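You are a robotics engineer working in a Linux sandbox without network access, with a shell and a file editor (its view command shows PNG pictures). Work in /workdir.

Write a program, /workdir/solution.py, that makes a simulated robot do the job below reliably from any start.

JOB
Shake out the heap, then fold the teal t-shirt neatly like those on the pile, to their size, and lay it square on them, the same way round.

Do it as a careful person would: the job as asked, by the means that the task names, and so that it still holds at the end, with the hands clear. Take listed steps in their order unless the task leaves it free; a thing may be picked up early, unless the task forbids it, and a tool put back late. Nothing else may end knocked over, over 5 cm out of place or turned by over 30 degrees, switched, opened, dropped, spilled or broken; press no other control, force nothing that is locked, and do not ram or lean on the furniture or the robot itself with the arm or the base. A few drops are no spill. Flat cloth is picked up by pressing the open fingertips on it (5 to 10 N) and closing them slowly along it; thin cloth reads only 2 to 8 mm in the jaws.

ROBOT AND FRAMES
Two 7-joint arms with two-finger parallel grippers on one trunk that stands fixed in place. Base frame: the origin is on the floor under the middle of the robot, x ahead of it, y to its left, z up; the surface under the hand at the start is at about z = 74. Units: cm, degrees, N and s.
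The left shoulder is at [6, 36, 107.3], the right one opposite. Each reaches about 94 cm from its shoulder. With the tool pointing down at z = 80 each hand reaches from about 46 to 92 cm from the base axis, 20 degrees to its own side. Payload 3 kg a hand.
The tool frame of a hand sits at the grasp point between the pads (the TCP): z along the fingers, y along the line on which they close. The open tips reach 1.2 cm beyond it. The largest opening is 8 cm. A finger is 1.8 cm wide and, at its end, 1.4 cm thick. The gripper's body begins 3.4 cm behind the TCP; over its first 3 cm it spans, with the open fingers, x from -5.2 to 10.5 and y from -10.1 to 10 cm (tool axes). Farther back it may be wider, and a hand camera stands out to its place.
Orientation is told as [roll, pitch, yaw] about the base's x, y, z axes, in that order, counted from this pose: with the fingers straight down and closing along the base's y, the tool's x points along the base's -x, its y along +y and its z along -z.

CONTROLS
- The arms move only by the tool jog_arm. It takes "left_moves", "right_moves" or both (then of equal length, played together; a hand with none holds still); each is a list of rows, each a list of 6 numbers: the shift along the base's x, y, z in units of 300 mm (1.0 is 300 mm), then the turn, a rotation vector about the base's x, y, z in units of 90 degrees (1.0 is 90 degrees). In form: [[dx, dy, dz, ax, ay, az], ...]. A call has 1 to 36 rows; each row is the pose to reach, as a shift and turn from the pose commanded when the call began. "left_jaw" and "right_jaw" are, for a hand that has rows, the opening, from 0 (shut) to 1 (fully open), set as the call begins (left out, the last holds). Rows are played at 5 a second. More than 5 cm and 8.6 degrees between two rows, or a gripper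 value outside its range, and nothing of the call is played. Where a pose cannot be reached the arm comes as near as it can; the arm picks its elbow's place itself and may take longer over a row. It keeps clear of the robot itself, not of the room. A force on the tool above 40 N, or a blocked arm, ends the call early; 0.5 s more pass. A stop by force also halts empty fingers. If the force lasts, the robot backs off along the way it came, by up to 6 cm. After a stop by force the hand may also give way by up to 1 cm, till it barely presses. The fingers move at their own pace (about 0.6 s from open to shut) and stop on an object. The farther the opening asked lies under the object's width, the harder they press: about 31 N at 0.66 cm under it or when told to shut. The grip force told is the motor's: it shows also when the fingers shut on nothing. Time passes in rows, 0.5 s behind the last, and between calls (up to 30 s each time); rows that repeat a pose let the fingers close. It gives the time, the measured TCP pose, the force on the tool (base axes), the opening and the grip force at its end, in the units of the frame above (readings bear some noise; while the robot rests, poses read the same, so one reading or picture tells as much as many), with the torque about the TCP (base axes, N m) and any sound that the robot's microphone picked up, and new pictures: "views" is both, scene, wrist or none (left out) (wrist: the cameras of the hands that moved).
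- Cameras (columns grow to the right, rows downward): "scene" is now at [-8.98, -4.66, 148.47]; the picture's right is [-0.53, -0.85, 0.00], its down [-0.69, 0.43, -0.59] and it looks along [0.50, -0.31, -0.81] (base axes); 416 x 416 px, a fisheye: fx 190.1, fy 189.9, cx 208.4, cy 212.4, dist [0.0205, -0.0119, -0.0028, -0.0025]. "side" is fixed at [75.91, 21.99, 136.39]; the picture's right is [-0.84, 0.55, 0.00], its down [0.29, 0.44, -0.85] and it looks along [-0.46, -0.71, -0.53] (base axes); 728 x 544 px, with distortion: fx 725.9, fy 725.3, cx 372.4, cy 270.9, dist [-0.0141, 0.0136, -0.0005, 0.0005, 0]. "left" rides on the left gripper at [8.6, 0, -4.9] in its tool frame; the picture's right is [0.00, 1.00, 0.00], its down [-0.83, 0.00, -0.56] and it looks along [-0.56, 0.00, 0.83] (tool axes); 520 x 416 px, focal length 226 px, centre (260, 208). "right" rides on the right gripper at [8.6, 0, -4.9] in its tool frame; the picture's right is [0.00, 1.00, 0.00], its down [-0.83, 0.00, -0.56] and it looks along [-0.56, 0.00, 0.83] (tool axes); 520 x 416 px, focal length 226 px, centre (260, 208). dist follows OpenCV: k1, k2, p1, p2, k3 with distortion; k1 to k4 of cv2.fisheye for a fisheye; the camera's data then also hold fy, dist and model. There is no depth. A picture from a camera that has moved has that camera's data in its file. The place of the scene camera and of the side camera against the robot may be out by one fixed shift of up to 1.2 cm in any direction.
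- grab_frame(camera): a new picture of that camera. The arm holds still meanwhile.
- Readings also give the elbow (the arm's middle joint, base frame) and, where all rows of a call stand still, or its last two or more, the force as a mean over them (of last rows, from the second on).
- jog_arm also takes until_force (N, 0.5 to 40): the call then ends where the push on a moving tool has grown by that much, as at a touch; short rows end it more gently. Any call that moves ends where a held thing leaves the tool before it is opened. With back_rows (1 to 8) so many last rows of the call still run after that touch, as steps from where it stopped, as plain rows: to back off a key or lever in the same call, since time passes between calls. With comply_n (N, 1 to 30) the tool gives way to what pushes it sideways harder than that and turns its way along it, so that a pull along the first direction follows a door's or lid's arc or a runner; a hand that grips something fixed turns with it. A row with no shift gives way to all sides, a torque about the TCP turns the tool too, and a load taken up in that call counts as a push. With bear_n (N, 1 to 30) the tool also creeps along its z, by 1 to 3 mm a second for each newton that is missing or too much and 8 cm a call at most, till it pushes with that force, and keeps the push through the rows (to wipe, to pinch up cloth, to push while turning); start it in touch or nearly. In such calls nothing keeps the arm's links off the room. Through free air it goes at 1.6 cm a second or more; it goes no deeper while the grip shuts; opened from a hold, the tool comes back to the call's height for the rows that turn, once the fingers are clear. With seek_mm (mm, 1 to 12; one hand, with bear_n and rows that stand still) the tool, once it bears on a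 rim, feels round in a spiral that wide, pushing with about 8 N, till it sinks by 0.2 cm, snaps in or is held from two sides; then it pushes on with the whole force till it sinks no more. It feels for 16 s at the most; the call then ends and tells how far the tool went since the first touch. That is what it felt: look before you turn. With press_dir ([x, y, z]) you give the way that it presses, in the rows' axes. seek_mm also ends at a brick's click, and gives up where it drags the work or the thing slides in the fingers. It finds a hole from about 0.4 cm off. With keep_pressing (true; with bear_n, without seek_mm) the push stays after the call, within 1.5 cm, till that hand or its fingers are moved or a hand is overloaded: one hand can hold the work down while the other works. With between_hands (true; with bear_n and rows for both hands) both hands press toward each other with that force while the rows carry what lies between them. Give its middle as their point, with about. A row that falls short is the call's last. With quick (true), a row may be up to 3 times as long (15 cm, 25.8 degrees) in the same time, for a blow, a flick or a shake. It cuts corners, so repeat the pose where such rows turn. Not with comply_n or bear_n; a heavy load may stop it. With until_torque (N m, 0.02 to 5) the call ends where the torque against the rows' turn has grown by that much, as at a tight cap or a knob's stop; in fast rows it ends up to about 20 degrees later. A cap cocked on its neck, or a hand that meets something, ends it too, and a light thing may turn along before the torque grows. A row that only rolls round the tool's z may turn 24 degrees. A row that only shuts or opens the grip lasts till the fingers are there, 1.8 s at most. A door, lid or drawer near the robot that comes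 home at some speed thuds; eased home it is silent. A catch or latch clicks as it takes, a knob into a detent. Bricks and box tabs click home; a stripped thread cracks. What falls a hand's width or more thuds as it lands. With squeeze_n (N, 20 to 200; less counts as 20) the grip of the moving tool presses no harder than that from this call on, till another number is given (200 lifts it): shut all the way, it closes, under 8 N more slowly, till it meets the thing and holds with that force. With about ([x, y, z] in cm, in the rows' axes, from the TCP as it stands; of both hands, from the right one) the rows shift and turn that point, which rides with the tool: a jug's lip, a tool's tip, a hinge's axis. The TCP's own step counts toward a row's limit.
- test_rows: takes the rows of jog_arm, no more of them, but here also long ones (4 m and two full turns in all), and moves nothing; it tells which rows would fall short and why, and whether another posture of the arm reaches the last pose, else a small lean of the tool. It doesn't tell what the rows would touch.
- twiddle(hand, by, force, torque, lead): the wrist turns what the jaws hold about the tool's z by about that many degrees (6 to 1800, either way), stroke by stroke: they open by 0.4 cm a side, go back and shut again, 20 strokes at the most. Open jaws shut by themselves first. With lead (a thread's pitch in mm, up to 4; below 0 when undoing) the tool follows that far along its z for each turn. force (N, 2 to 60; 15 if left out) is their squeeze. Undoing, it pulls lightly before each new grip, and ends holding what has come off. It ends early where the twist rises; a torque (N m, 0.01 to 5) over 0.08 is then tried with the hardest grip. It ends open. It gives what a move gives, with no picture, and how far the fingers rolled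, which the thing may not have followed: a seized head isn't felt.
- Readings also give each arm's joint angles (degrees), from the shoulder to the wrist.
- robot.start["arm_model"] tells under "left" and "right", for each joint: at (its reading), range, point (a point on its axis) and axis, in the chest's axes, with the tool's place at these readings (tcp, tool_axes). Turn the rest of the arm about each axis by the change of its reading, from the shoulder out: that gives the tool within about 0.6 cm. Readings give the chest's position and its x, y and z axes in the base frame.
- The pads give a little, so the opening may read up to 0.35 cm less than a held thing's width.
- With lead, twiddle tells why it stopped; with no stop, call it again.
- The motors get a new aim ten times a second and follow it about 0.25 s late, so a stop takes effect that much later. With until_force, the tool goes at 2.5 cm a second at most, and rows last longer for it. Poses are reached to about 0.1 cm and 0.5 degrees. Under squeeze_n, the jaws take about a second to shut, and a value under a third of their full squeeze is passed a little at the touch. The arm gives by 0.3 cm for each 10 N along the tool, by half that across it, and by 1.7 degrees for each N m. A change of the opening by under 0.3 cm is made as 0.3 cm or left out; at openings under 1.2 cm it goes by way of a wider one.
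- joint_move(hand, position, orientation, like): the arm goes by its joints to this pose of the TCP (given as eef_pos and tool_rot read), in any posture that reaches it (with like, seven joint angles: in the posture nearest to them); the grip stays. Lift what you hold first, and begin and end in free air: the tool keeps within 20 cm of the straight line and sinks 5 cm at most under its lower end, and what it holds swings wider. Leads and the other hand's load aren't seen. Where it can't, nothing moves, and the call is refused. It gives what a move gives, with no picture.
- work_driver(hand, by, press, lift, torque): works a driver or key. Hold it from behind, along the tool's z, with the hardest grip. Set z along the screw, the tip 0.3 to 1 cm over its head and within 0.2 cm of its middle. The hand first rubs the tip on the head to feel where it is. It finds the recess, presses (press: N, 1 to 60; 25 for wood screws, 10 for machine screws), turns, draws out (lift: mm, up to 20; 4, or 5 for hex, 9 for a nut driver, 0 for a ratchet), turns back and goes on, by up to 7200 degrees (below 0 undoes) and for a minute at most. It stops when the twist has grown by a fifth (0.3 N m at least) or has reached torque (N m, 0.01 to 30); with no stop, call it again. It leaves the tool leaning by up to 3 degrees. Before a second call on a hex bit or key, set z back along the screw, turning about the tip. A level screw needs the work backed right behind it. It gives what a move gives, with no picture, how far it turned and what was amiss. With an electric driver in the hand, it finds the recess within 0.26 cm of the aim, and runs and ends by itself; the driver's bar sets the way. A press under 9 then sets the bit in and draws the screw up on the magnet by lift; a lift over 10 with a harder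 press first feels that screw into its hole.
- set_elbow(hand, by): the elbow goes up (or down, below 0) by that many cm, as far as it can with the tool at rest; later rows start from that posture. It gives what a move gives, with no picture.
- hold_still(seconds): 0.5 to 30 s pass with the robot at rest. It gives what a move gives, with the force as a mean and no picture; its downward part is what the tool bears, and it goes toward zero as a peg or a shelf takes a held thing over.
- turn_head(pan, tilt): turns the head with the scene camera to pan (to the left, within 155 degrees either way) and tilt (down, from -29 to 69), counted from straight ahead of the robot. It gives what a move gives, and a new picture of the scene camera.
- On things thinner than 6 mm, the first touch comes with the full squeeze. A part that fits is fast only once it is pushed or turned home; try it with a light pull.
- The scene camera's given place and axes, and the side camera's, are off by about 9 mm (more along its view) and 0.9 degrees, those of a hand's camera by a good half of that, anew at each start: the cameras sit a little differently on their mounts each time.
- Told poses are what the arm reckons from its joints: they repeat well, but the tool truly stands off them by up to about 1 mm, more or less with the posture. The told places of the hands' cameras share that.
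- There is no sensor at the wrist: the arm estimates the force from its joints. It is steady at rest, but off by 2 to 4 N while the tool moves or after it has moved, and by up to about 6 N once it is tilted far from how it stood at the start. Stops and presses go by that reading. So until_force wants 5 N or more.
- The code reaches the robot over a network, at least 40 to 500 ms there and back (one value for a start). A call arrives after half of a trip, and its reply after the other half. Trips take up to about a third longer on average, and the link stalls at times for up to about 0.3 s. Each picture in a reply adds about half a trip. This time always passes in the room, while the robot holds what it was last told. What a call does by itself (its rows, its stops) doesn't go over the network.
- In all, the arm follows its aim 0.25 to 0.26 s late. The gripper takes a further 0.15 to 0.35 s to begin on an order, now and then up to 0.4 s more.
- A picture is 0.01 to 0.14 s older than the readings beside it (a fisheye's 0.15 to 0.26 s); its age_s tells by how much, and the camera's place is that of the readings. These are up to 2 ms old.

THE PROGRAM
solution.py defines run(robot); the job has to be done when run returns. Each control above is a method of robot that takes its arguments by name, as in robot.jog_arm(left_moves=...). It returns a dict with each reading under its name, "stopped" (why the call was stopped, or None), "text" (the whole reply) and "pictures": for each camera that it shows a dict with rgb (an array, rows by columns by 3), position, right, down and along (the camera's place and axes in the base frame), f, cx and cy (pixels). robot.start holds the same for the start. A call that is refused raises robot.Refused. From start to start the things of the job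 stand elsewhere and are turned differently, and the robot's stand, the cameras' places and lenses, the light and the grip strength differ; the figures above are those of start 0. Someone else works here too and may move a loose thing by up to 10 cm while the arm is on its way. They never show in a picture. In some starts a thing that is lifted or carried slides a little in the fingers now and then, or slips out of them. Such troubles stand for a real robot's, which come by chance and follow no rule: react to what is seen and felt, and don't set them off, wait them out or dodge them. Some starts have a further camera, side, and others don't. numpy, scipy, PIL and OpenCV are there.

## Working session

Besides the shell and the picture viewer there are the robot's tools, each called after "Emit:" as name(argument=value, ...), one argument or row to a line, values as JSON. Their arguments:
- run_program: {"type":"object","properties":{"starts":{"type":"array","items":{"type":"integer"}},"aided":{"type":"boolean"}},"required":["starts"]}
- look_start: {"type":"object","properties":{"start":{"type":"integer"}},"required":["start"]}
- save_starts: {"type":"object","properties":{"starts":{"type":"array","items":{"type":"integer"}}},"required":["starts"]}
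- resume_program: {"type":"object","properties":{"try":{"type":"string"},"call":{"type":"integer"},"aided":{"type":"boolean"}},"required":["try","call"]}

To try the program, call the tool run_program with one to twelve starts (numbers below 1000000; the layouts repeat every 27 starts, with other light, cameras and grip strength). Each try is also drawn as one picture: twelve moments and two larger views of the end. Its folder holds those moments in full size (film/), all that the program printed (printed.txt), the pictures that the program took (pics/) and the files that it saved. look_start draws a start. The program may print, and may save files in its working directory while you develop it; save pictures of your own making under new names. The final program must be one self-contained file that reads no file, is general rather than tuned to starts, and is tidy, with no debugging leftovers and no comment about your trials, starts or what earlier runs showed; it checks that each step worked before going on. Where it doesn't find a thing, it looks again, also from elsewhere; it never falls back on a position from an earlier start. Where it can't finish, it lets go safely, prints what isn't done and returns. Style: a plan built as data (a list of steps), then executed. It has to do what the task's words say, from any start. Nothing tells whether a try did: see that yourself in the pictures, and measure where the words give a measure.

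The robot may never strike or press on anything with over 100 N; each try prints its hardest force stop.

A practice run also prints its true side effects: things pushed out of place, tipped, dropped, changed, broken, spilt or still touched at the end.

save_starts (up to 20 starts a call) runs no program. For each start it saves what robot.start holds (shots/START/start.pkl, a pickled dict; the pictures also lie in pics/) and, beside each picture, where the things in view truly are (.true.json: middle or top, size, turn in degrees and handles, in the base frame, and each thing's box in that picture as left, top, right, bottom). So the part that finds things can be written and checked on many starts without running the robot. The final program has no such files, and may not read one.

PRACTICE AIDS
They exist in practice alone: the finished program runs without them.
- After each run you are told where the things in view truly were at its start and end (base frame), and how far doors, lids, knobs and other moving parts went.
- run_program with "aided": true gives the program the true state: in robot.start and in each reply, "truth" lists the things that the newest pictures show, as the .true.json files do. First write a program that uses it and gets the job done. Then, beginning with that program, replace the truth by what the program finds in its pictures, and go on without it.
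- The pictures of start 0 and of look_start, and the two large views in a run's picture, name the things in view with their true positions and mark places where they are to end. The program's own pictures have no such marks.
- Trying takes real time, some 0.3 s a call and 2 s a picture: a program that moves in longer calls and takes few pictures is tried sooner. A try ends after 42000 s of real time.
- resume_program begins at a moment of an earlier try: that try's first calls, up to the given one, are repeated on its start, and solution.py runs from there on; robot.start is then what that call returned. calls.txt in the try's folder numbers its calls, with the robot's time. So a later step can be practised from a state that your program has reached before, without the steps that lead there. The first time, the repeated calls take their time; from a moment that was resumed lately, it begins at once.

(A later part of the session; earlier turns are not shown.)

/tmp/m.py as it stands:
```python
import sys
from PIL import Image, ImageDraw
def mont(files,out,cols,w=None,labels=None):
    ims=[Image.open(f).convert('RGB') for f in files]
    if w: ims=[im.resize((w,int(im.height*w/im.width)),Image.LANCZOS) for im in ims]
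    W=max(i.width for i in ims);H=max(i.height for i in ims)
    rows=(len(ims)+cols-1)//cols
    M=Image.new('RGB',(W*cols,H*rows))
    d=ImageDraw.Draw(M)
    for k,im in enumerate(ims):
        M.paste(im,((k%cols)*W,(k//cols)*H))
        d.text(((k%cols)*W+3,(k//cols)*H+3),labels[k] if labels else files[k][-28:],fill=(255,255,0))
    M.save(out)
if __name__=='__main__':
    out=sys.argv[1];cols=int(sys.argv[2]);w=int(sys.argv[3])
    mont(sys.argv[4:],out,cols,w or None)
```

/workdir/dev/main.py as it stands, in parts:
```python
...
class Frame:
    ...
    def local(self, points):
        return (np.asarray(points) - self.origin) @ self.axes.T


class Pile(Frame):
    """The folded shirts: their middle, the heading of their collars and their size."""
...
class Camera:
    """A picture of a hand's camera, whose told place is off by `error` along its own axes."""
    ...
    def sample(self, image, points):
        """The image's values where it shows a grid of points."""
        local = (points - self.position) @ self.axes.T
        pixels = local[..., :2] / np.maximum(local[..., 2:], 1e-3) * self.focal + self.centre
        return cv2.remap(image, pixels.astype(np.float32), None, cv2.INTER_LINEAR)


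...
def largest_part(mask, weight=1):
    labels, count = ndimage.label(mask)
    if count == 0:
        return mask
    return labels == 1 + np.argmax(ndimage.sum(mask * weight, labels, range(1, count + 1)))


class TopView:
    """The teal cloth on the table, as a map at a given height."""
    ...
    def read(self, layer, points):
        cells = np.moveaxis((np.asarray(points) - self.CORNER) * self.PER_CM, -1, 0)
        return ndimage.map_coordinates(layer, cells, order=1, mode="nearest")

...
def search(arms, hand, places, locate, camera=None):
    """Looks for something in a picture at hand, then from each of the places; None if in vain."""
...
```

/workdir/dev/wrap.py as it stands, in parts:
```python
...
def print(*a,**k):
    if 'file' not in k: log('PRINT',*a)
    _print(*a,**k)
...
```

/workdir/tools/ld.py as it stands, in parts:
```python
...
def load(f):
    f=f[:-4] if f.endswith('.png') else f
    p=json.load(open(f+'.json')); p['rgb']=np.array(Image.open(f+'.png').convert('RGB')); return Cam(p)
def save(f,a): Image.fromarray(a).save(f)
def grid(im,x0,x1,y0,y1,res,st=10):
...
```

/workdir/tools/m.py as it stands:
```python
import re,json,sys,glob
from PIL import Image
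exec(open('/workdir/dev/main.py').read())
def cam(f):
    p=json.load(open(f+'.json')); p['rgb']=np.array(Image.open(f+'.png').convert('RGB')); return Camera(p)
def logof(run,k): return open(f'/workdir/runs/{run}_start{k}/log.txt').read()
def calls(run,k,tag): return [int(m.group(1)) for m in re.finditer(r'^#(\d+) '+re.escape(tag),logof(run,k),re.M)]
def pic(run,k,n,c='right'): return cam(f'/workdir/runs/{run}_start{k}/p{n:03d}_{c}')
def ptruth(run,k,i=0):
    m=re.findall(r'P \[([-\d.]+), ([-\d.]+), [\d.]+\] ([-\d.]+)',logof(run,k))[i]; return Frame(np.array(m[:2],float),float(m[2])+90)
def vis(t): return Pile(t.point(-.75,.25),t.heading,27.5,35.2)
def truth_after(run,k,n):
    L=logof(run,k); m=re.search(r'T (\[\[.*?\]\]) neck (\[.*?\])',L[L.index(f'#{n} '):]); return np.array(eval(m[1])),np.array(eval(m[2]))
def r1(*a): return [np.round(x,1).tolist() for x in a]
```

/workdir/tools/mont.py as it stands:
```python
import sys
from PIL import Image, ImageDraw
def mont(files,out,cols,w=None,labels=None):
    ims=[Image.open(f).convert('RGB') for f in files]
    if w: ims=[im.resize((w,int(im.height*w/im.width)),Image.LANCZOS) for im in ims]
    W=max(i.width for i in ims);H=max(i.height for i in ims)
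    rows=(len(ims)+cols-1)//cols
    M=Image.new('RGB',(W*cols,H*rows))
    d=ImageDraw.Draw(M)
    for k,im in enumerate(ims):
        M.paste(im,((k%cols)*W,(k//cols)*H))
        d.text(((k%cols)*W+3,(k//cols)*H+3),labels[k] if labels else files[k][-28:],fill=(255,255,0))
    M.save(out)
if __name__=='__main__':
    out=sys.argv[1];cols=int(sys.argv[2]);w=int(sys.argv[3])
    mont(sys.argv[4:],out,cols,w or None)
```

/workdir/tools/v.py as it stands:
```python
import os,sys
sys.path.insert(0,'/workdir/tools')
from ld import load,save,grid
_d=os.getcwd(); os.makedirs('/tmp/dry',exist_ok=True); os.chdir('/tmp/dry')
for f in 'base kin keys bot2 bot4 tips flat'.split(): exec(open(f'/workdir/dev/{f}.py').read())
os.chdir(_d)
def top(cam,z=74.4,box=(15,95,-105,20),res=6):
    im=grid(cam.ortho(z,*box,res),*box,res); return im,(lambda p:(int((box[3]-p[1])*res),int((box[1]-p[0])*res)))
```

View /tmp/m40.png

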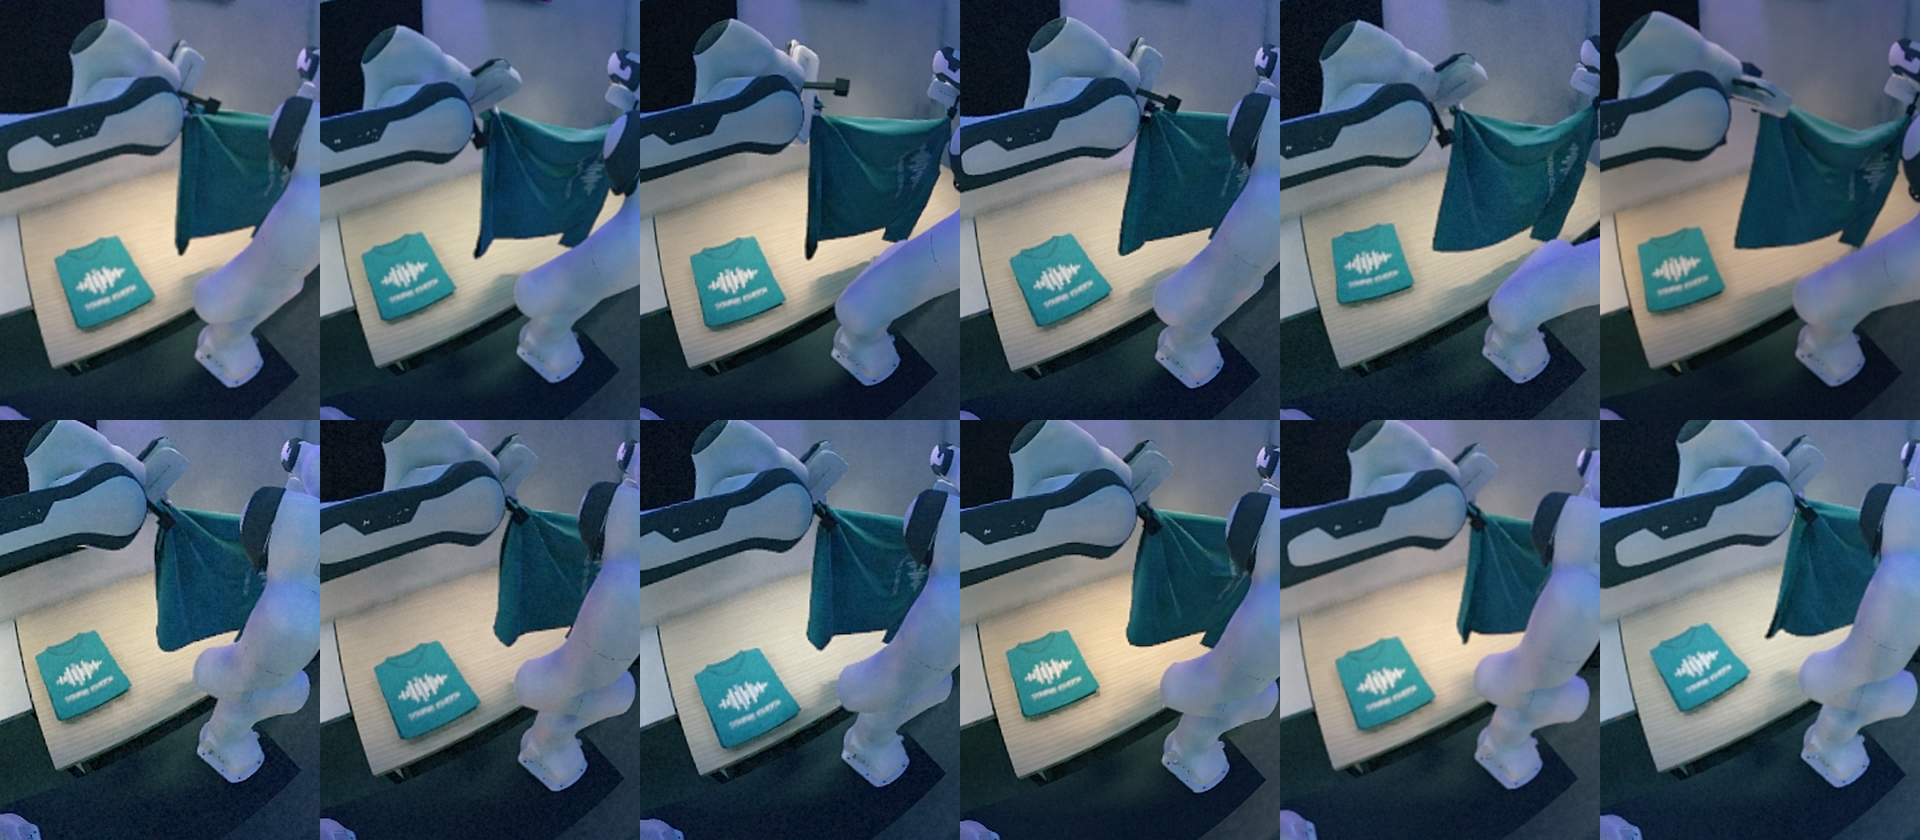

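View /tmp/m41.png

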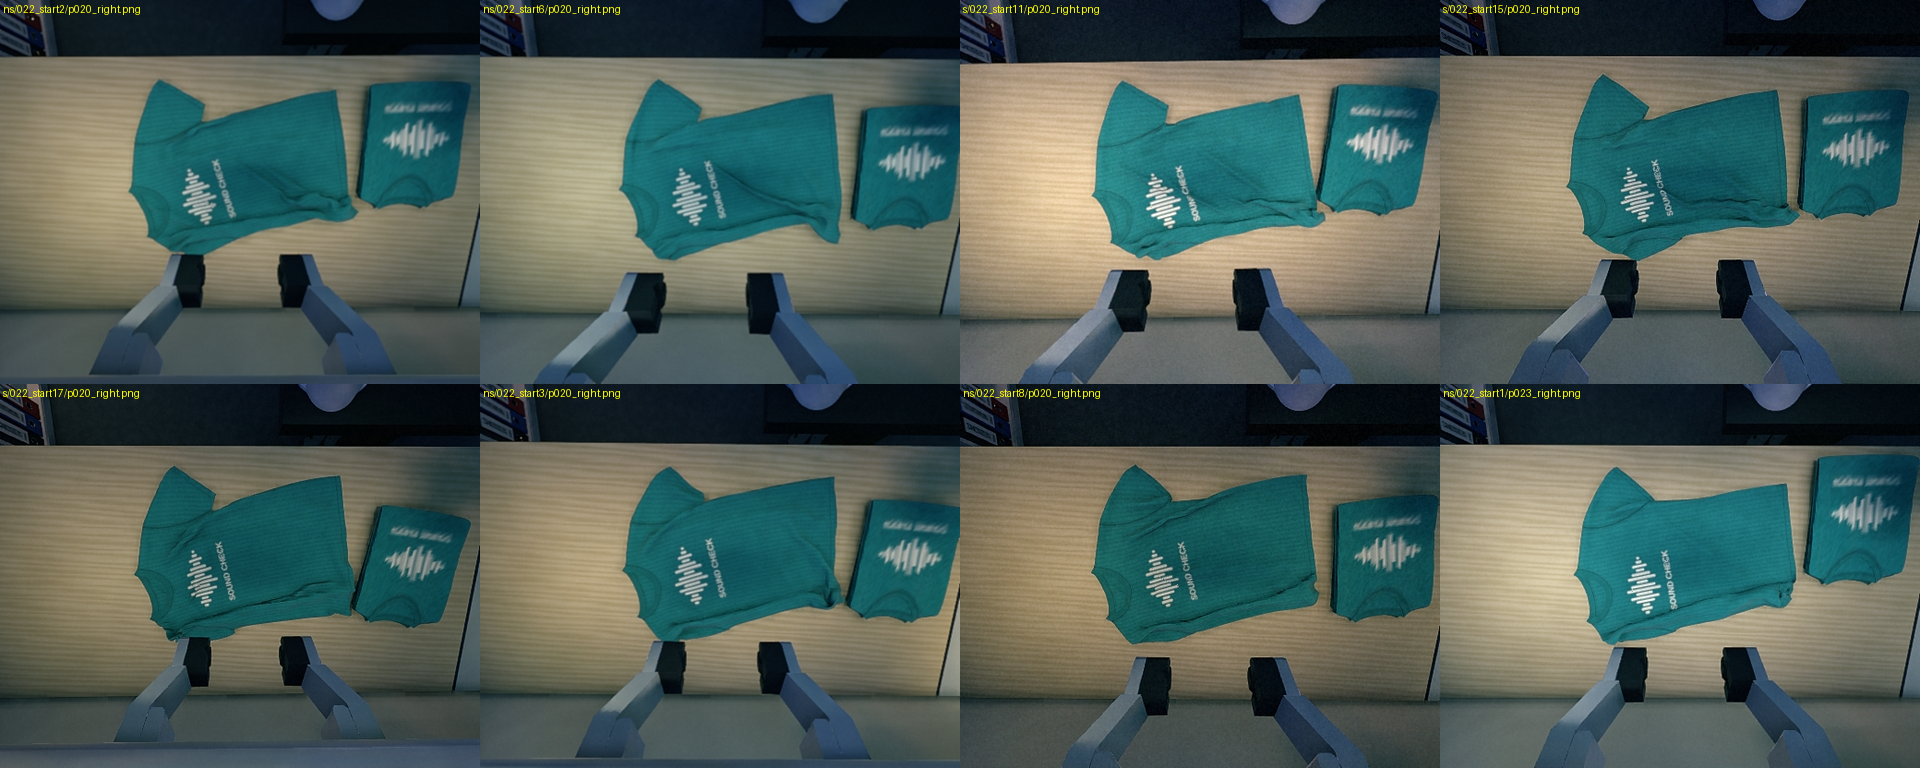

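```bash
cd /workdir && fs=""; for k in 17 7 13 21; do L=runs/025_start$k/log.txt; n=$(grep -E '^#[0-9]+ look_down<fold_sides' $L | head -1 | sed 's/#\([0-9]*\).*/\1/'); fs="$fs runs/025_start$k/p$(printf %03d $n)_right.png"; done; for k in 17 7 13 21; do L=runs/025_start$k/log.txt; n=$(grep -E '^#[0-9]+ look_down<fold_across' $L | tail -1 | sed 's/#\([0-9]*\).*/\1/'); fs="$fs runs/025_start$k/p$(printf %03d $n)_right.png"; done; python tools/mont.py /tmp/m42.png 4 500 $fs; for k in 17 7 13; do echo == $k; grep -v '^ *[TP] ' runs/025_start$k/log.txt | sed -n '/STEP fold_sides/,$p' | cut -c1-220; done
```

```text
== 17
STEP fold_sides
#25 pinch<fold_sides t=88.4 w=14  | l [49.06, -33.5, 76.56] F[-0.7, -0.2, 1.0] o7.96 | r [52.88, -85.18, 76.34] F[0.7, 1.9, 1.1] o7.96
      J [39.3, 78.2, 37.2, 49.8, -40.2, 50.9, -16.0] e[ 28.  12. 107.] [-35.5, 49.1, -12.1, 93.5, 14.6, 39.2, 16.7] e[ 29. -54. 122.]
#26 pinch<fold_sides:press t=90.7 w=37  | l [49.25, -33.81, 75.85] F[-0.9, 2.3, 8.6] o7.96 | r [52.87, -85.16, 75.44] F[-0.1, 1.7, 8.3] o7.96
      J [40.3, 80.3, 37.3, 46.5, -39.6, 51.2, -17.4] e[ 27.  11. 106.] [-35.8, 50.2, -11.8, 93.0, 14.9, 38.5, 16.5] e[ 29. -55. 121.]
#27 pinch<fold_sides:shut t=96.4 w=138  | l [49.24, -33.92, 75.81] F[-1.5, 1.0, 8.0] o0.76 | r [52.92, -85.18, 75.45] F[2.2, 1.2, 7.1] o0.4
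      J [40.9, 80.4, 36.8, 46.0, -39.7, 51.1, -16.9] e[ 27.  11. 106.] [-35.8, 50.3, -11.8, 92.9, 15.1, 38.5, 16.7] e[ 29. -55. 121.]
#28 fold_sides t=100.1 w=72  | l [43.77, -15.72, 132.68] F[0.2, 1.3, -0.1] o0.72 | r [55.74, -65.02, 133.58] F[2.0, 1.1, 0.6] o0.4
      J [40.8, 38.4, 39.9, 26.5, -27.0, 119.2, -7.9] e[ 21.  16. 128.] [-17.6, 10.5, -15.1, 65.6, 2.5, 104.6, 36.2] e[ 18. -42. 137.]
   SHORT ['left hand out of reach, approached as far as the arm can: row 10 (row 10: the arm is stretched; short by 0.7 cm and 0.0 degrees)']
#29 fold_sides t=103.8 w=95  | l [43.77, -15.59, 132.66] F[0.4, 1.1, -0.9] o0.72 | r [55.8, -65.03, 134.0] F[1.3, 2.0, 0.1] o0.4
      J [42.9, 37.8, 33.2, 26.0, -22.6, 119.2, -9.3] e[ 21.  16. 128.] [-17.7, 10.7, -15.2, 64.8, 2.9, 104.8, 35.9] e[ 18. -42. 137.]
   SHORT ['left hand out of reach, approached as far as the arm can: row 2 (row 2: the arm is stretched; short by 1.3 cm and 0.0 degrees)']
#30 fold_sides t=107.4 w=92  | l [38.47, 2.32, 127.96] F[0.8, 0.3, -1.5] o0.72 | r [58.71, -44.93, 129.99] F[1.7, 0.4, 1.1] o0.4
      J [8.1, -18.2, 30.9, 104.2, 9.2, 91.7, -30.1] e[  2.  32. 140.] [-5.5, -2.2, -4.0, 87.4, -0.2, 94.7, 58.2] e[ 13. -37. 139.]
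#31 tauten<fold_sides t=111.7 w=112 stopped in row 15 (right hand): the force on the tool changed by as mu | l [38.55, 2.0, 127.98] F[2.8, -4.7, -0.3] o0.72 | r [61.31, -50.75, 130.22] F[-1.6, 6.4, 0.9] o0.4
      J [8.2, -17.9, 31.1, 104.1, 9.3, 91.2, -30.0] e[  2.  32. 139.] [-8.6, 5.7, -7.0, 77.1, 0.9, 97.2, 52.2] e[ 17. -39. 138.]
  > tauten 57.5
#32 fold_sides t=115.8 w=126  | l [63.09, 18.81, 99.03] F[1.7, -5.2, -0.6] o0.72 | r [85.46, -34.06, 101.02] F[-0.5, 5.2, 1.5] o0.4
      J [-4.1, 8.2, 22.7, 126.8, -37.9, 31.7, -20.2] e[ 18.  34. 138.] [-0.6, 37.2, 1.1, 80.9, 13.0, 39.8, 59.8] e[ 32. -36. 128.]
#33 fold_sides t=119.9 w=160  | l [37.23, 7.95, 77.63] F[2.9, -3.6, 2.5] o0.72 | r [57.46, -44.96, 77.6] F[0.3, 4.3, 3.8] o0.4
      J [13.3, 22.8, 30.6, 145.4, -92.3, 38.1, 60.1] e[ 23.  28. 134.] [-63.3, 49.8, 57.3, 135.3, 57.6, -21.4, -17.5] e[ 24. -57. 124.]
#34 look_down<fold_sides t=129.6 w=261  | l [29.86, 30.1, 114.93] F[-0.4, 1.1, 0.7] o3.64 | r [53.56, -26.64, 126.0] F[3.0, 0.1, 1.8] o3.6
      J [12.0, -47.7, -0.7, 146.2, 2.9, 96.4, 11.4] e[-11.  40. 135.] [-57.9, -5.8, 64.0, 91.1, 6.8, 106.1, 6.3] e[ 12. -32. 139.]
  > relocate_pile Pile([57.92 -9.75],-8.9,27.33,35.38)
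  > locate_collar ([ 65.5 -41. ],-63.1)
  > locate_strip ([ 67.8 -40. ],-68.0)
STEP fold_across
#35 pinch<fold_across t=134.1 w=29  | l [62.39, -4.87, 80.56] F[1.5, 1.0, 0.3] o7.99 | r [47.51, -10.92, 80.61] F[-0.1, -0.4, 0.4] o7.99
      J [30.8, 50.6, 3.3, 80.5, 11.6, 58.3, -131.8] e[ 31.  20. 121.] [-91.6, -32.3, 134.8, 139.1, 79.7, 15.4, -48.8] e[ 12. -14. 131.]
#36 pinch<fold_across:press t=136.4 w=84  | l [62.21, -5.01, 79.81] F[0.5, 4.0, 8.3] o7.99 | r [47.71, -10.86, 79.8] F[1.7, -0.3, 7.3] o7.99
      J [30.9, 51.1, 3.4, 80.7, 11.4, 57.2, -131.7] e[ 31.  20. 121.] [-92.9, -33.9, 136.1, 138.0, 82.0, 15.7, -50.6] e[ 13. -14. 130.]
#37 pinch<fold_across:shut t=142.2 w=200  | l [62.18, -5.09, 79.82] F[1.0, -0.2, 7.7] o0.72 | r [47.76, -10.84, 79.76] F[0.7, 0.2, 9.0] o0.4
      J [30.7, 51.1, 3.7, 80.8, 11.3, 57.1, -131.4] e[ 31.  20. 121.] [-92.8, -34.1, 136.0, 137.8, 82.6, 15.8, -51.1] e[ 13. -14. 130.]
#38 fold_across t=146.2 w=120  | l [78.35, -4.74, 113.91] F[-0.7, 1.7, -1.9] o0.68 | r [76.0, -20.74, 114.21] F[0.6, -0.2, 1.7] o0.4
      J [32.0, 39.2, -6.0, 60.9, 12.8, 52.6, -79.7] e[ 29.  23. 127.] [-118.9, -23.8, 122.5, 97.5, 37.3, 45.2, -94.8] e[ 20. -25. 134.]
#39 fold_across t=151.7 w=164  | l [44.38, 0.5, 81.36] F[0.7, -0.7, 1.0] o0.68 | r [41.95, -15.43, 81.29] F[2.6, -0.5, 1.6] o0.4
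      J [33.1, 26.6, 14.3, 145.4, 21.1, -21.5, -79.5] e[ 23.  23. 132.] [-82.3, -27.6, 127.1, 146.1, 140.8, 12.6, -170.7] e[ 10. -16. 133.]
#40 look_down<fold_across t=157.9 w=128  | l [36.0, 30.0, 114.95] F[0.0, 1.3, -0.5] o3.56 | r [57.91, -11.66, 118.04] F[2.4, 0.4, 1.1] o3.6
      J [-6.0, -36.7, 12.4, 138.5, 7.8, 93.0, 2.4] e[ -6.  33. 137.] [-97.5, -44.5, 88.7, 81.8, 44.1, 111.7, -3.1] e[ 17. -15. 130.]
STEP inspect
  > locate_collar ([ 76.3 -14.2],0.9)
PRINT Trying to check that it lies neatly: the shirt overhangs the pile by 12.0 cm.
PRINT Not done: check that it lies neatly.
== 7
STEP fold_sides
#25 pinch<fold_sides t=73.8 w=18  | l [46.15, -37.05, 76.52] F[0.8, 0.1, 2.2] o8.0 | r [49.97, -93.08, 76.33] F[0.6, -0.7, -0.5] o8.0
      J [43.9, 80.2, 36.0, 46.2, -38.6, 47.0, -17.5] e[ 26.  10. 106.] [-43.7, 55.5, -11.0, 80.8, 13.0, 44.9, 19.7] e[ 27. -58. 119.]
#26 pinch<fold_sides:press t=76.0 w=51  | l [46.26, -37.33, 75.82] F[0.4, -0.5, 7.2] o8.0 | r [50.1, -93.22, 75.5] F[0.3, 2.1, 7.3] o8.0
      J [45.5, 83.1, 36.2, 41.2, -37.7, 48.4, -19.2] e[ 25.  10. 104.] [-43.8, 56.9, -10.9, 79.7, 13.1, 44.5, 19.7] e[ 27. -59. 118.]
#27 pinch<fold_sides:shut t=81.5 w=221  | l [46.32, -37.38, 75.65] F[-0.6, 0.7, 8.0] o0.27 | r [50.09, -93.19, 75.51] F[1.7, -1.5, 7.4] o0.59
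      J [46.2, 83.8, 35.8, 39.7, -37.5, 48.9, -19.6] e[ 25.  10. 104.] [-43.9, 56.6, -10.8, 80.3, 13.4, 43.8, 19.5] e[ 27. -58. 118.]
#28 fold_sides t=89.0 w=150  | l [41.74, -16.81, 131.24] F[-1.0, 0.1, 0.0] o0.27 | r [54.39, -70.25, 125.35] F[0.6, 0.7, 0.0] o0.55
      J [56.5, 47.7, -6.6, 5.9, 6.0, 126.3, -12.7] e[ 23.  12. 122.] [-23.9, 7.7, -12.7, 81.9, 1.8, 91.1, 31.6] e[ 16. -43. 138.]
   SHORT ['left hand out of reach, approached as far as the arm can: row 13 (row 13: joint 4 at its end (1 is at the shoulder); short by 5.6 cm and 0.0 degrees)']
#29 fold_sides t=90.3 w=19  | l [41.62, -16.71, 133.18] F[0.4, -0.4, -1.0] o0.27 | r [54.54, -70.38, 134.0] F[0.6, 0.3, -1.7] o0.55
      J [58.6, 34.9, -7.1, 27.1, 4.5, 118.1, -12.9] e[ 20.  15. 128.] [-25.4, 15.7, -13.2, 57.7, 3.4, 107.0, 30.8] e[ 20. -45. 136.]
   SHORT ['left hand out of reach, approached as far as the arm can: row 2 (row 2: the arm is stretched; short by 0.8 cm and 0.0 degrees)']
#30 fold_sides t=93.1 w=42  | l [41.66, -16.67, 133.21] F[0.0, -0.5, 0.2] o0.27 | r [54.54, -70.39, 134.04] F[1.8, 1.4, -2.9] o0.55
      J [57.6, 35.4, -5.0, 26.1, 3.5, 118.6, -13.2] e[ 20.  15. 128.] [-25.5, 16.2, -13.6, 56.8, 4.1, 107.6, 30.7] e[ 20. -45. 135.]
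   SHORT ['left hand out of reach, approached as far as the arm can: row 3 (row 3: the arm is stretched; short by 0.8 cm and 0.0 degrees)']
#31 fold_sides t=96.9 w=55  | l [37.03, 3.98, 128.54] F[0.8, -0.1, 0.1] o0.27 | r [58.98, -47.61, 130.53] F[0.3, 0.9, -0.5] o0.55
      J [56.8, -19.0, -8.7, 107.0, -2.9, 91.8, -19.3] e[  6.  39. 140.] [-10.2, -0.3, -2.1, 84.2, -0.1, 96.0, 55.5] e[ 14. -38. 139.]
#32 tauten<fold_sides t=100.4 w=53  | l [37.04, 3.93, 128.55] F[1.5, -2.5, 0.3] o0.27 | r [61.52, -53.8, 130.76] F[-0.1, 3.9, -1.7] o0.55
      J [56.8, -19.0, -8.7, 107.0, -2.8, 91.7, -19.3] e[  6.  39. 140.] [-13.4, 8.6, -4.9, 72.5, 0.7, 98.9, 49.6] e[ 18. -40. 137.]
  > tauten 62.7
#33 fold_sides t=104.3 w=63  | l [61.49, 21.1, 99.6] F[0.6, -1.7, 1.6] o0.27 | r [85.9, -36.59, 101.58] F[0.0, 2.2, 0.0] o0.55
      J [38.8, 3.8, -22.6, 132.0, -30.9, 28.1, -26.2] e[ 15.  32. 138.] [-5.7, 37.8, 5.2, 79.4, 10.5, 40.5, 59.1] e[ 32. -38. 127.]
#34 fold_sides t=108.0 w=87  | l [34.92, 9.86, 77.58] F[0.8, 0.6, 1.5] o0.27 | r [57.13, -47.86, 77.65] F[1.9, 1.3, 0.8] o0.55
      J [54.8, 17.6, -10.0, 149.7, -88.7, 24.6, 63.4] e[ 17.  23. 135.] [-63.1, 45.0, 52.6, 136.0, 53.0, -15.1, -13.4] e[ 23. -56. 126.]
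#35 look_down<fold_sides t=112.5 w=75  | l [29.98, 30.05, 115.04] F[-0.1, -0.6, -1.1] o3.59 | r [53.61, -29.35, 125.97] F[-0.2, -0.6, -2.1] o3.63
      J [42.7, -52.2, -22.1, 145.6, -9.8, 97.8, 30.6] e[ -7.  52. 133.] [-66.6, -9.4, 67.2, 92.0, 9.1, 106.3, 1.0] e[ 12. -31. 139.]
  > relocate_pile Pile([ 55.63 -12.52],7.7,27.95,35.65)
  > locate_collar ([ 69.8 -49. ],-72.4)
  > locate_strip ([ 70.8 -48.6],-68.0)
STEP fold_across
#36 pinch<fold_across t=116.3 w=6  | l [65.38, -9.11, 102.56] F[-0.1, -1.3, -0.8] o8.0 | r [47.86, -20.95, 103.22] F[1.8, 0.2, 0.0] o8.0
      J [38.3, 64.4, -25.4, 24.9, 40.2, 106.1, -120.4] e[ 33.  19. 114.] [-34.7, -38.7, 56.2, 152.1, 53.2, 40.8, -39.3] e[ -3. -21. 135.]
   SHORT ['left hand out of reach, approached as far as the arm can: row 8 (row 8: the arm is stretched; short by 0.5 cm and 1.0 degrees)']
#37 clear_elbow<pinch:set_elbow t=118.0 w=2  | l [65.38, -9.11, 102.67] F[-0.7, -1.1, 0.2] o8.0 | r [47.85, -20.96, 103.21] F[2.9, -0.2, -0.5] o8.0
      J [38.6, 63.9, -25.8, 25.8, 40.4, 105.8, -120.6] e[ 33.  19. 114.] [2.2, -24.2, 19.2, 155.7, 17.4, 27.3, -14.4] e[  0. -34. 139.]
#38 pinch<fold_across t=119.5 w=2  | l [65.19, -10.89, 98.64] F[0.4, 0.0, -0.3] o8.0 | r [49.7, -19.64, 95.9] F[0.7, -0.4, 0.3] o8.0
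      J [38.9, 67.2, -22.6, 25.2, 38.4, 102.3, -124.0] e[ 33.  18. 113.] [0.9, -9.4, 22.3, 156.0, 15.8, 11.4, -12.8] e[  8. -33. 140.]
   SHORT ['left hand out of reach, approached as far as the arm can: row 1 (row 1: the arm is stretched; short by 3.3 cm and 3.0 degrees)']
#39 pinch<fold_across t=121.6 w=18  | l [63.23, -13.97, 80.55] F[0.3, -0.3, -0.7] o8.0 | r [52.17, -18.49, 80.58] F[2.7, -0.5, 0.6] o8.0
      J [44.2, 73.8, -19.7, 39.6, 38.0, 82.7, -131.7] e[ 31.  15. 109.] [24.6, 23.1, -8.6, 148.2, -21.9, -14.1, 17.3] e[ 25. -29. 133.]
#40 pinch<fold_across:press t=123.8 w=66  | l [62.92, -14.13, 79.75] F[1.9, 0.6, 7.2] o8.0 | r [52.44, -18.37, 79.77] F[-1.2, -2.9, 6.4] o8.0
      J [44.7, 73.8, -19.5, 41.0, 37.8, 81.2, -132.0] e[ 31.  15. 109.] [23.7, 24.9, -7.9, 147.1, -22.1, -14.9, 17.3] e[ 25. -29. 133.]
#41 pinch<fold_across:shut t=129.3 w=218  | l [62.81, -14.28, 79.8] F[1.7, -0.7, 7.7] o0.66 | r [52.54, -18.25, 79.67] F[-1.1, 0.0, 8.2] o0.51
      J [44.8, 73.5, -19.2, 41.5, 37.7, 80.8, -131.9] e[ 31.  15. 109.] [24.7, 25.2, -8.4, 146.8, -21.5, -14.8, 17.2] e[ 25. -28. 132.]
#42 fold_across t=133.3 w=168  | l [74.27, -4.05, 114.09] F[0.2, -0.5, 1.0] o0.62 | r [75.95, -15.72, 114.42] F[2.6, -1.3, -1.2] o0.27
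      J [61.1, 33.3, -41.3, 80.7, 36.4, 43.8, -76.5] e[ 22.  19. 130.] [2.0, 17.5, 12.6, 94.1, 23.1, 44.3, -102.6] e[ 23. -34. 135.]
#43 fold_across t=138.4 w=192  | l [39.95, -8.82, 81.27] F[1.8, -0.6, 3.0] o0.62 | r [41.49, -20.32, 81.33] F[3.3, -0.8, 0.1] o0.27
      J [52.7, 33.4, 13.2, 132.6, 54.0, -26.4, -82.4] e[ 19.  16. 129.] [14.2, 10.1, 11.4, 151.8, 133.3, 16.4, -209.0] e[ 19. -31. 137.]
#44 look_down<fold_across t=144.0 w=95  | l [35.96, 30.09, 115.05] F[0.3, -0.6, 0.5] o3.63 | r [55.63, -14.53, 117.93] F[-0.8, -0.2, -1.3] o3.59
      J [42.0, -40.8, -25.0, 138.7, -10.0, 93.2, 25.1] e[ -3.  49. 136.] [-6.4, 6.4, 29.6, 93.5, 2.6, 94.8, 23.5] e[ 17. -33. 138.]
STEP inspect
  > locate_collar ([75.1 -5.1],12.4)
PRINT Trying to check that it lies neatly: the shirt overhangs the pile by 12.0 cm.
PRINT Not done: check that it lies neatly.
== 13
STEP fold_sides
#25 pinch<fold_sides t=78.8 w=32  | l [50.16, -31.03, 76.5] F[2.0, -0.8, 0.6] o8.0 | r [52.1, -85.04, 76.34] F[-0.7, -0.4, 0.8] o7.96
      J [36.5, 76.4, 38.3, 52.9, -41.9, 54.1, -18.6] e[ 29.  13. 108.] [-31.0, 49.1, -17.4, 95.1, 21.2, 39.1, 12.2] e[ 30. -53. 122.]
#26 pinch<fold_sides:press t=81.0 w=65  | l [50.27, -31.15, 75.65] F[1.2, 0.5, 7.4] o8.0 | r [52.1, -85.02, 75.46] F[-0.2, 0.9, 8.0] o7.96
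      J [37.4, 78.3, 38.1, 50.3, -41.4, 54.5, -19.6] e[ 29.  12. 107.] [-31.3, 50.2, -17.0, 94.6, 21.5, 38.4, 12.0] e[ 30. -53. 121.]
#27 pinch<fold_sides:shut t=84.2 w=100  | l [50.27, -31.32, 75.64] F[-0.5, -0.8, 7.4] o0.82 | r [52.15, -85.03, 75.47] F[-0.3, -0.4, 8.4] o0.48
      J [37.7, 78.4, 37.8, 50.0, -41.4, 54.3, -19.7] e[ 28.  12. 107.] [-31.2, 50.3, -17.1, 94.5, 21.5, 38.4, 12.3] e[ 30. -53. 121.]
#28 fold_sides t=89.6 w=132  | l [28.64, 6.09, 126.9] F[2.2, -0.8, -0.8] o0.79 | r [49.67, -43.34, 129.14] F[-0.9, -0.1, -1.1] o0.48
      J [5.7, -39.3, 31.0, 119.3, 19.0, 95.6, -35.4] e[ -9.  33. 136.] [-2.2, -19.0, -5.8, 106.3, -1.8, 92.8, 60.0] e[  3. -37. 140.]
#29 tauten<fold_sides t=93.8 w=97 stopped in row 16 (right hand): the force on the tool changed by as mu | l [28.76, 5.83, 126.96] F[3.6, -5.3, -0.3] o0.79 | r [52.33, -49.58, 129.37] F[-2.1, 5.1, -0.2] o0.48
      J [5.7, -39.0, 31.2, 119.0, 19.1, 95.4, -35.1] e[ -9.  33. 136.] [-4.6, -12.0, -10.2, 98.8, -1.9, 93.2, 53.1] e[  7. -38. 140.]
  > tauten 60.3
#30 fold_sides t=97.8 w=96  | l [53.11, 22.91, 98.54] F[2.6, -4.4, 0.2] o0.79 | r [76.62, -32.44, 100.48] F[-3.5, 3.8, 1.2] o0.46
      J [-26.4, -12.2, 43.9, 149.4, -20.7, 21.2, -31.8] e[  8.  30. 139.] [2.9, 21.8, -0.6, 106.6, 17.1, 29.2, 57.1] e[ 25. -35. 134.]
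#31 fold_sides t=101.7 w=139  | l [27.68, 12.14, 77.62] F[2.7, -3.0, 1.7] o0.79 | r [48.9, -43.37, 77.67] F[-2.2, 3.8, 4.0] o0.48
      J [-48.9, -35.4, 119.0, 168.4, -12.2, -3.8, 18.9] e[ -3.  15. 131.] [-15.3, 21.5, 7.4, 141.3, 125.8, 15.4, -64.8] e[ 25. -40. 134.]
#32 look_down<fold_sides t=106.8 w=113  | l [29.91, 30.15, 114.96] F[1.8, -0.9, 0.1] o3.58 | r [44.9, -25.02, 126.05] F[1.6, -0.2, 0.5] o3.58
      J [-1.7, -48.6, 9.2, 146.0, 8.1, 97.1, 3.3] e[-12.  34. 134.] [-23.5, -20.3, 29.8, 106.7, 11.3, 105.8, 5.5] e[  4. -31. 139.]
#33 clear_elbow<fold_sides:set_elbow t=108.7 w=3  | l [29.91, 30.13, 114.97] F[2.2, -1.4, -0.3] o3.58 | r [44.96, -24.99, 126.03] F[0.4, -1.2, 0.2] o3.58
      J [-1.7, -48.6, 9.3, 146.1, 8.0, 97.1, 3.3] e[-12.  34. 134.] [7.1, -17.0, 5.5, 106.8, 4.8, 104.6, 12.6] e[  4. -35. 140.]
  > relocate_pile Pile([44.08 -8.16],-3.6,27.68,35.82)
  > locate_collar ([ 59.  -42.5],-60.8)
  > locate_strip None
#34 look_down<fold_sides t=110.6 w=4  | l [29.91, 30.14, 114.96] F[2.2, -0.7, 0.4] o3.58 | r [51.85, -35.02, 122.04] F[-1.0, 0.1, -1.1] o3.58
      J [-1.7, -48.6, 9.3, 146.0, 8.0, 97.1, 3.3] e[-12.  34. 134.] [2.3, -8.2, -1.1, 103.7, 0.2, 99.4, 1.4] e[ 10. -36. 140.]
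  > locate_collar ([ 60.  -42.2],-64.2)
  > locate_strip ([ 61.3 -41.7],-68.0)
STEP fold_across
#35 pinch<fold_across t=114.6 w=29  | l [56.55, -5.83, 80.53] F[1.6, 0.1, 0.8] o8.0 | r [39.85, -12.52, 80.55] F[0.1, -0.1, 0.8] o7.98
      J [23.7, 43.5, 15.8, 96.3, -0.7, 47.4, -121.8] e[ 30.  23. 125.] [24.2, 14.6, -0.1, 153.3, -61.2, 0.4, 63.3] e[ 21. -30. 136.]
#36 pinch<fold_across:press t=116.9 w=74  | l [56.47, -5.9, 79.86] F[2.9, 0.4, 6.6] o8.0 | r [40.02, -12.46, 79.73] F[-0.6, -0.7, 5.8] o7.98
      J [24.0, 44.3, 15.6, 96.1, -1.2, 47.0, -121.4] e[ 30.  23. 124.] [27.3, 16.7, -3.5, 151.7, -65.1, -0.7, 67.2] e[ 21. -29. 135.]
#37 pinch<fold_across:shut t=121.3 w=205  | l [56.47, -5.97, 79.72] F[0.8, -0.4, 7.9] o0.7 | r [40.12, -12.37, 79.71] F[-1.4, 1.9, 6.5] o0.49
      J [23.8, 44.5, 15.8, 96.2, -1.2, 46.5, -121.3] e[ 30.  23. 124.] [28.4, 16.9, -4.6, 151.4, -65.9, -0.9, 68.3] e[ 21. -28. 135.]
#38 fold_across t=125.2 w=159  | l [64.21, -0.28, 114.45] F[1.0, -0.5, 0.4] o0.66 | r [63.18, -18.52, 114.64] F[-0.8, 0.2, 0.3] o0.49
      J [20.0, 8.8, 12.6, 106.2, -3.9, 37.6, -62.0] e[ 17.  30. 137.] [21.7, -6.4, -5.0, 124.2, 3.6, 34.9, -75.0] e[ 11. -35. 140.]
#39 fold_across t=130.6 w=217  | l [29.54, 1.83, 81.37] F[2.7, -1.3, 1.1] o0.65 | r [28.44, -16.29, 81.32] F[2.4, 0.0, 0.3] o0.48
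      J [28.1, 12.7, 28.7, 155.4, 30.8, 6.4, -67.7] e[ 16.  26. 136.] [45.1, -0.2, -2.0, 168.3, 39.8, 19.3, -82.6] e[ 12. -30. 139.]
#40 look_down<fold_across t=135.4 w=94  | l [35.97, 30.06, 114.99] F[2.1, -1.4, -0.5] o3.64 | r [44.07, -10.16, 118.0] F[-0.2, -0.5, -0.7] o3.58
      J [-12.9, -37.9, 17.4, 138.4, 10.6, 93.8, -1.2] e[ -6.  31. 137.] [13.6, -10.4, 15.6, 111.9, 9.9, 91.2, 27.6] e[  8. -33. 140.]
STEP inspect
  > locate_collar ([ 61.8 -11.6],0.3)
PRINT Trying to check that it lies neatly: the shirt overhangs the pile by 11.9 cm.
PRINT Not done: check that it lies neatly.
```

View /tmp/m42.png

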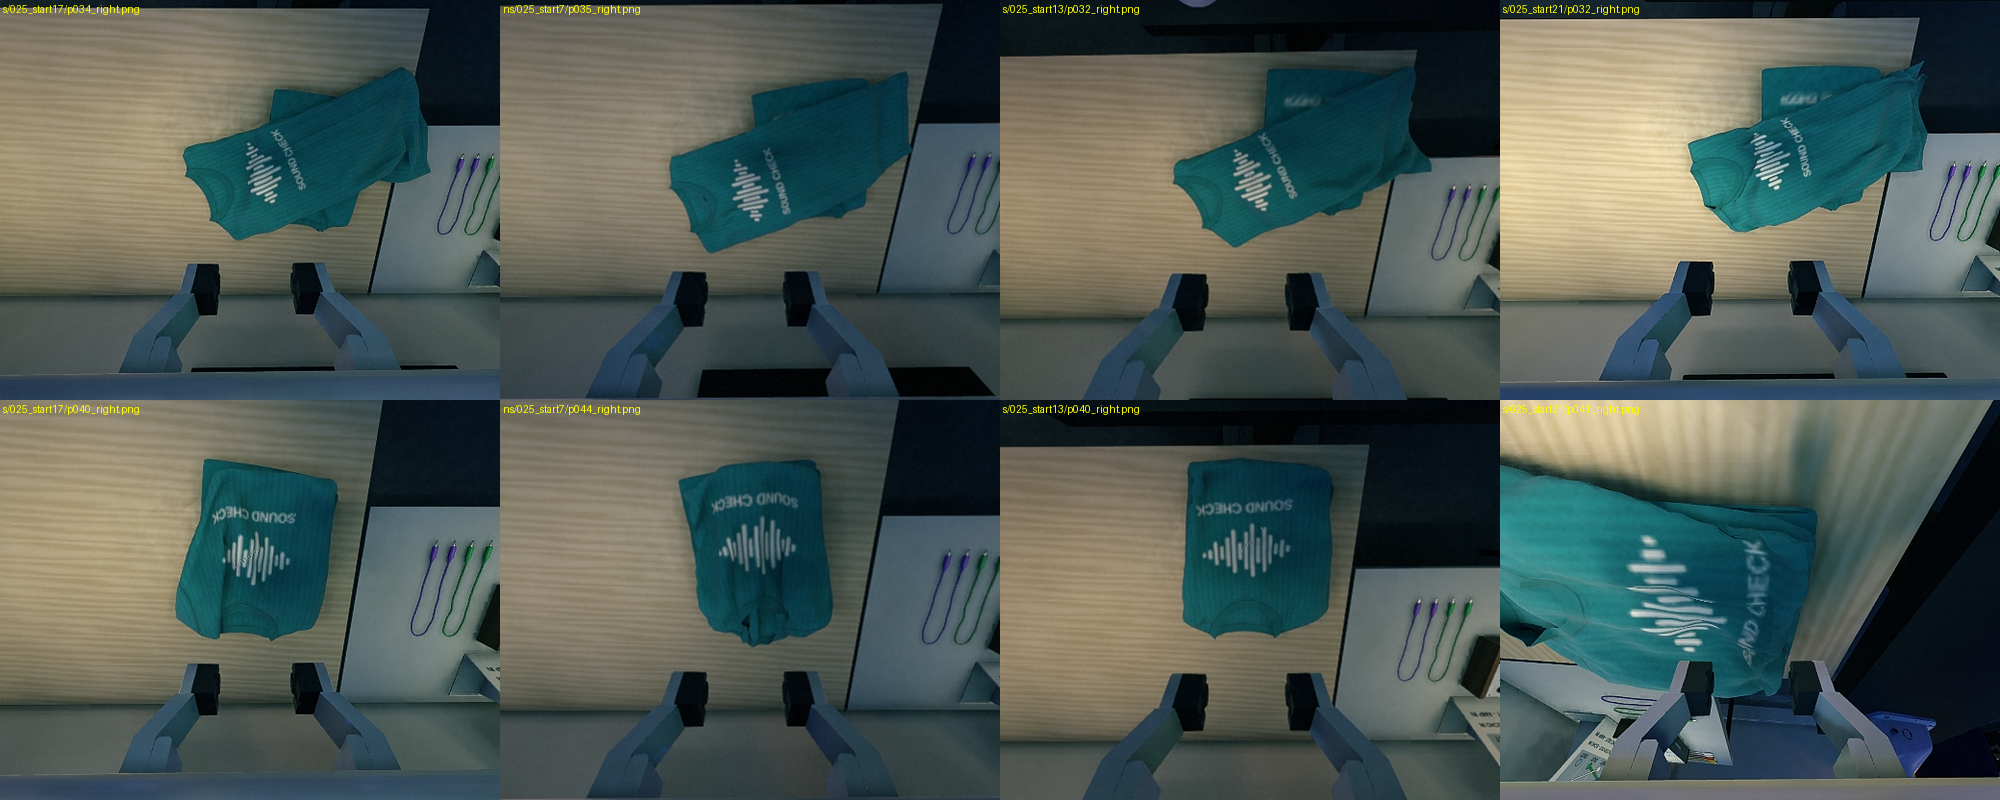

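```bash
cd /workdir && cat > tools/fin.py <<'EOF'
# usage: fin.py run out k...  : rectified final views in the true pile frame, with measures
exec(open('/workdir/tools/m.py').read())
def camE(run,k,n,c='right'):
    m=re.search(r'> pile Pile.*\) \[(.*?)\]',logof(run,k)); e=np.array(m[1].split(),float) if m and c=='right' else np.zeros(3)
    f=f'/workdir/runs/{run}_start{k}/p{n:03d}_{c}'; p=json.load(open(f+'.json')); p['rgb']=np.array(Image.open(f+'.png').convert('RGB')); return Camera(p,e)
def rect(c,F,z,S=26,Wd=22,px=11):
    s,l=np.meshgrid(np.arange(S,-S,-1/px),np.arange(Wd,-Wd,-1/px),indexing='ij')
    P=F.origin+s[...,None]*F.ahead+l[...,None]*F.left
    im=c.sample(c.rgb,np.dstack([P,np.full(s.shape,z)])); im=(255*(im/max(np.percentile(im,99),1)).clip(0,1)**.75).astype(np.uint8)
    return im,(lambda s_,l_:(int((Wd-l_)*px),int((S-s_)*px)))
def final(run,k,tag='look_down<fold_across',z=79.3):
    n=calls(run,k,tag)[-1]; c=camE(run,k,n); t=ptruth(run,k,-1); im,xy=rect(c,t,z); im=im.copy()
    cv2.rectangle(im,xy(18.6,14.3),xy(-18.6,-14.3),(255,255,0),1)
    v=TopView(c,z); m=largest_part(v.mask); o=t.local(v.grid[m])
    w=[(o[abs(o[:,0]-s)<.3,1].min(),o[abs(o[:,0]-s)<.3,1].max()) for s in(-15,-8,0,7,12)]
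    cs,neck=truth_after(run,k,n); T=re.search(r'top ([\d.]+) corners (\[.*\])',logof(run,k)[logof(run,k).index(f'#{n} '):])
    print(k,'s %.1f..%.1f'%(o[:,0].min(),o[:,0].max()),'l %.1f..%.1f'%(o[:,1].min(),o[:,1].max()),'edges',' '.join('%.1f/%.1f'%x for x in w),'| neck',*r1(t.local(neck[:2])),'own',*r1(t.local(cs[:,:2])),'top',T[1],'corners',*r1(t.local(np.array(eval(T[2]))[:,:2])))
    cv2.putText(im,f'{k}',(5,18),0,.6,(255,255,0),2); return im
if __name__=='__main__':
    run,out=sys.argv[1:3]; ims=[]
    for k in sys.argv[3:]:
        try: ims.append(final(run,int(k)))
        except Exception as x: print(k,'x',repr(x))
    while len(ims)%4 and len(ims)>4: ims.append(ims[0]*0)
    Image.fromarray(np.vstack([np.hstack(ims[i:i+4]) for i in range(0,len(ims),4)])).save(out)
EOF
python tools/fin.py 025 /tmp/m43.png 17 7 13; cat tools/tops.py | head -40
```

```text
17 s -17.2..19.8 l -16.6..15.7 edges -13.0/12.4 -12.6/13.5 -14.6/15.0 -16.0/15.6 -16.6/15.3 | neck [18.1, -1.1] own [[11.8, 13.2], [17.2, -13.8], [18.8, -10.3], [8.9, 6.2]] top 82.1 corners [[-15.1, -10.7], [17.9, -17.7], [13.6, 16.2], [-17.2, 10.9]]
7 s -18.2..19.9 l -14.4..15.4 edges -12.7/13.3 -12.6/13.8 -13.3/14.2 -14.3/14.8 -13.2/15.4 | neck [20.9, -2.4] own [[4.4, -1.0], [8.9, 0.9], [10.0, 0.5], [10.9, 2.9]] top 83.2 corners [[-14.7, 12.3], [-14.8, -12.5], [14.5, -12.5], [15.3, 14.8]]
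13 s -18.5..18.3 l -16.2..16.2 edges -14.1/13.9 -14.5/13.8 -15.1/15.2 -16.0/15.9 -15.9/14.8 | neck [16.8, -2.3] own [[11.3, 14.2], [11.1, -8.3], [10.7, 1.5], [8.0, 6.0]] top 82.2 corners [[-17.3, 10.7], [-17.0, -13.5], [15.1, -16.9], [11.3, 17.1]]
import sys,re,glob
exec(open('/workdir/tools/v.py').read())
from PIL import Image, ImageDraw
def calls(run,k,tag):
    return [int(m.group(1)) for m in re.finditer(r'^#(\d+) '+re.escape(tag),open(f'/workdir/runs/{run}_start{k}/log.txt').read(),re.M)]
def tops(run,ks,tag,idx,box,res,out,cols,z=74.4,cam='right',gain=1.6):
    ims=[]
    for k in ks:
        c=calls(run,k,tag)
        if len(c)<=idx: continue
        f=f'/workdir/runs/{run}_start{k}/p{c[idx]:03d}_{cam}'
        im,_=top(load(f),z,box,res); im=np.clip(im.astype(float)*gain,0,255).astype(np.uint8)
        cv2.putText(im,str(k),(im.shape[1]-40,20),0,0.7,(255,255,0),2); ims.append(im)
    while len(ims)%cols: ims.append(ims[0]*0)
    Image.fromarray(np.vstack([np.hstack(ims[i:i+cols]) for i in range(0,len(ims),cols)])).save(out)
KS=[0,2,3,5,6,8,1,11,12,17,15,9]
def finals(run,ks,out,tag='release+look',idx=-1,cols=4,res=8,z=79):
    ims=[]
    for k in ks:
        L=open(f'/workdir/runs/{run}_start{k}/log.txt').read(); c=calls(run,k,tag)
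        if 'length lay' not in L: continue
        m=re.findall(r'P \[([-\d.]+), ([-\d.]+), [\d.]+\] ([-\d.]+)',L)[-1]; o=np.array(m[:2],float); e=along(float(m[2])+90); w=left_of(e)
        cam=load(f'/workdir/runs/{run}_start{k}/p{c[idx]:03d}_right')
        S,U=np.meshgrid(np.arange(26,-26,-1/res),np.arange(24,-24,-1/res),indexing='ij'); P=o+S[...,None]*e+U[...,None]*w
        uv=cam.project(np.concatenate([P,np.full(S.shape+(1,),z)],-1)).astype(np.float32); im=cv2.remap(cam.rgb,uv[...,0],uv[...,1],cv2.INTER_CUBIC)
        im=np.clip(255*(im/255.)**0.75,0,255).astype(np.uint8)
        cv2.rectangle(im,(int((24-14.3)*res),int((26-18.6)*res)),(int((24+14.3)*res),int((26+18.6)*res)),(255,0,0),1)
        cv2.putText(im,str(k),(5,20),0,0.7,(255,255,0),2); ims.append(im)
    while len(ims)%cols: ims.append(ims[0]*0)
    Image.fromarray(np.vstack([np.hstack(ims[i:i+cols]) for i in range(0,len(ims),cols)])).save(out)
def logof(run,k): return open(f'/workdir/runs/{run}_start{k}/log.txt').read()
def ptruth(run,k,i=0):
    m=re.findall(r'P \[([-\d.]+), ([-\d.]+), [\d.]+\] ([-\d.]+)',logof(run,k))[i]; return np.array(m[:2],float),along(float(m[2])+90)
```

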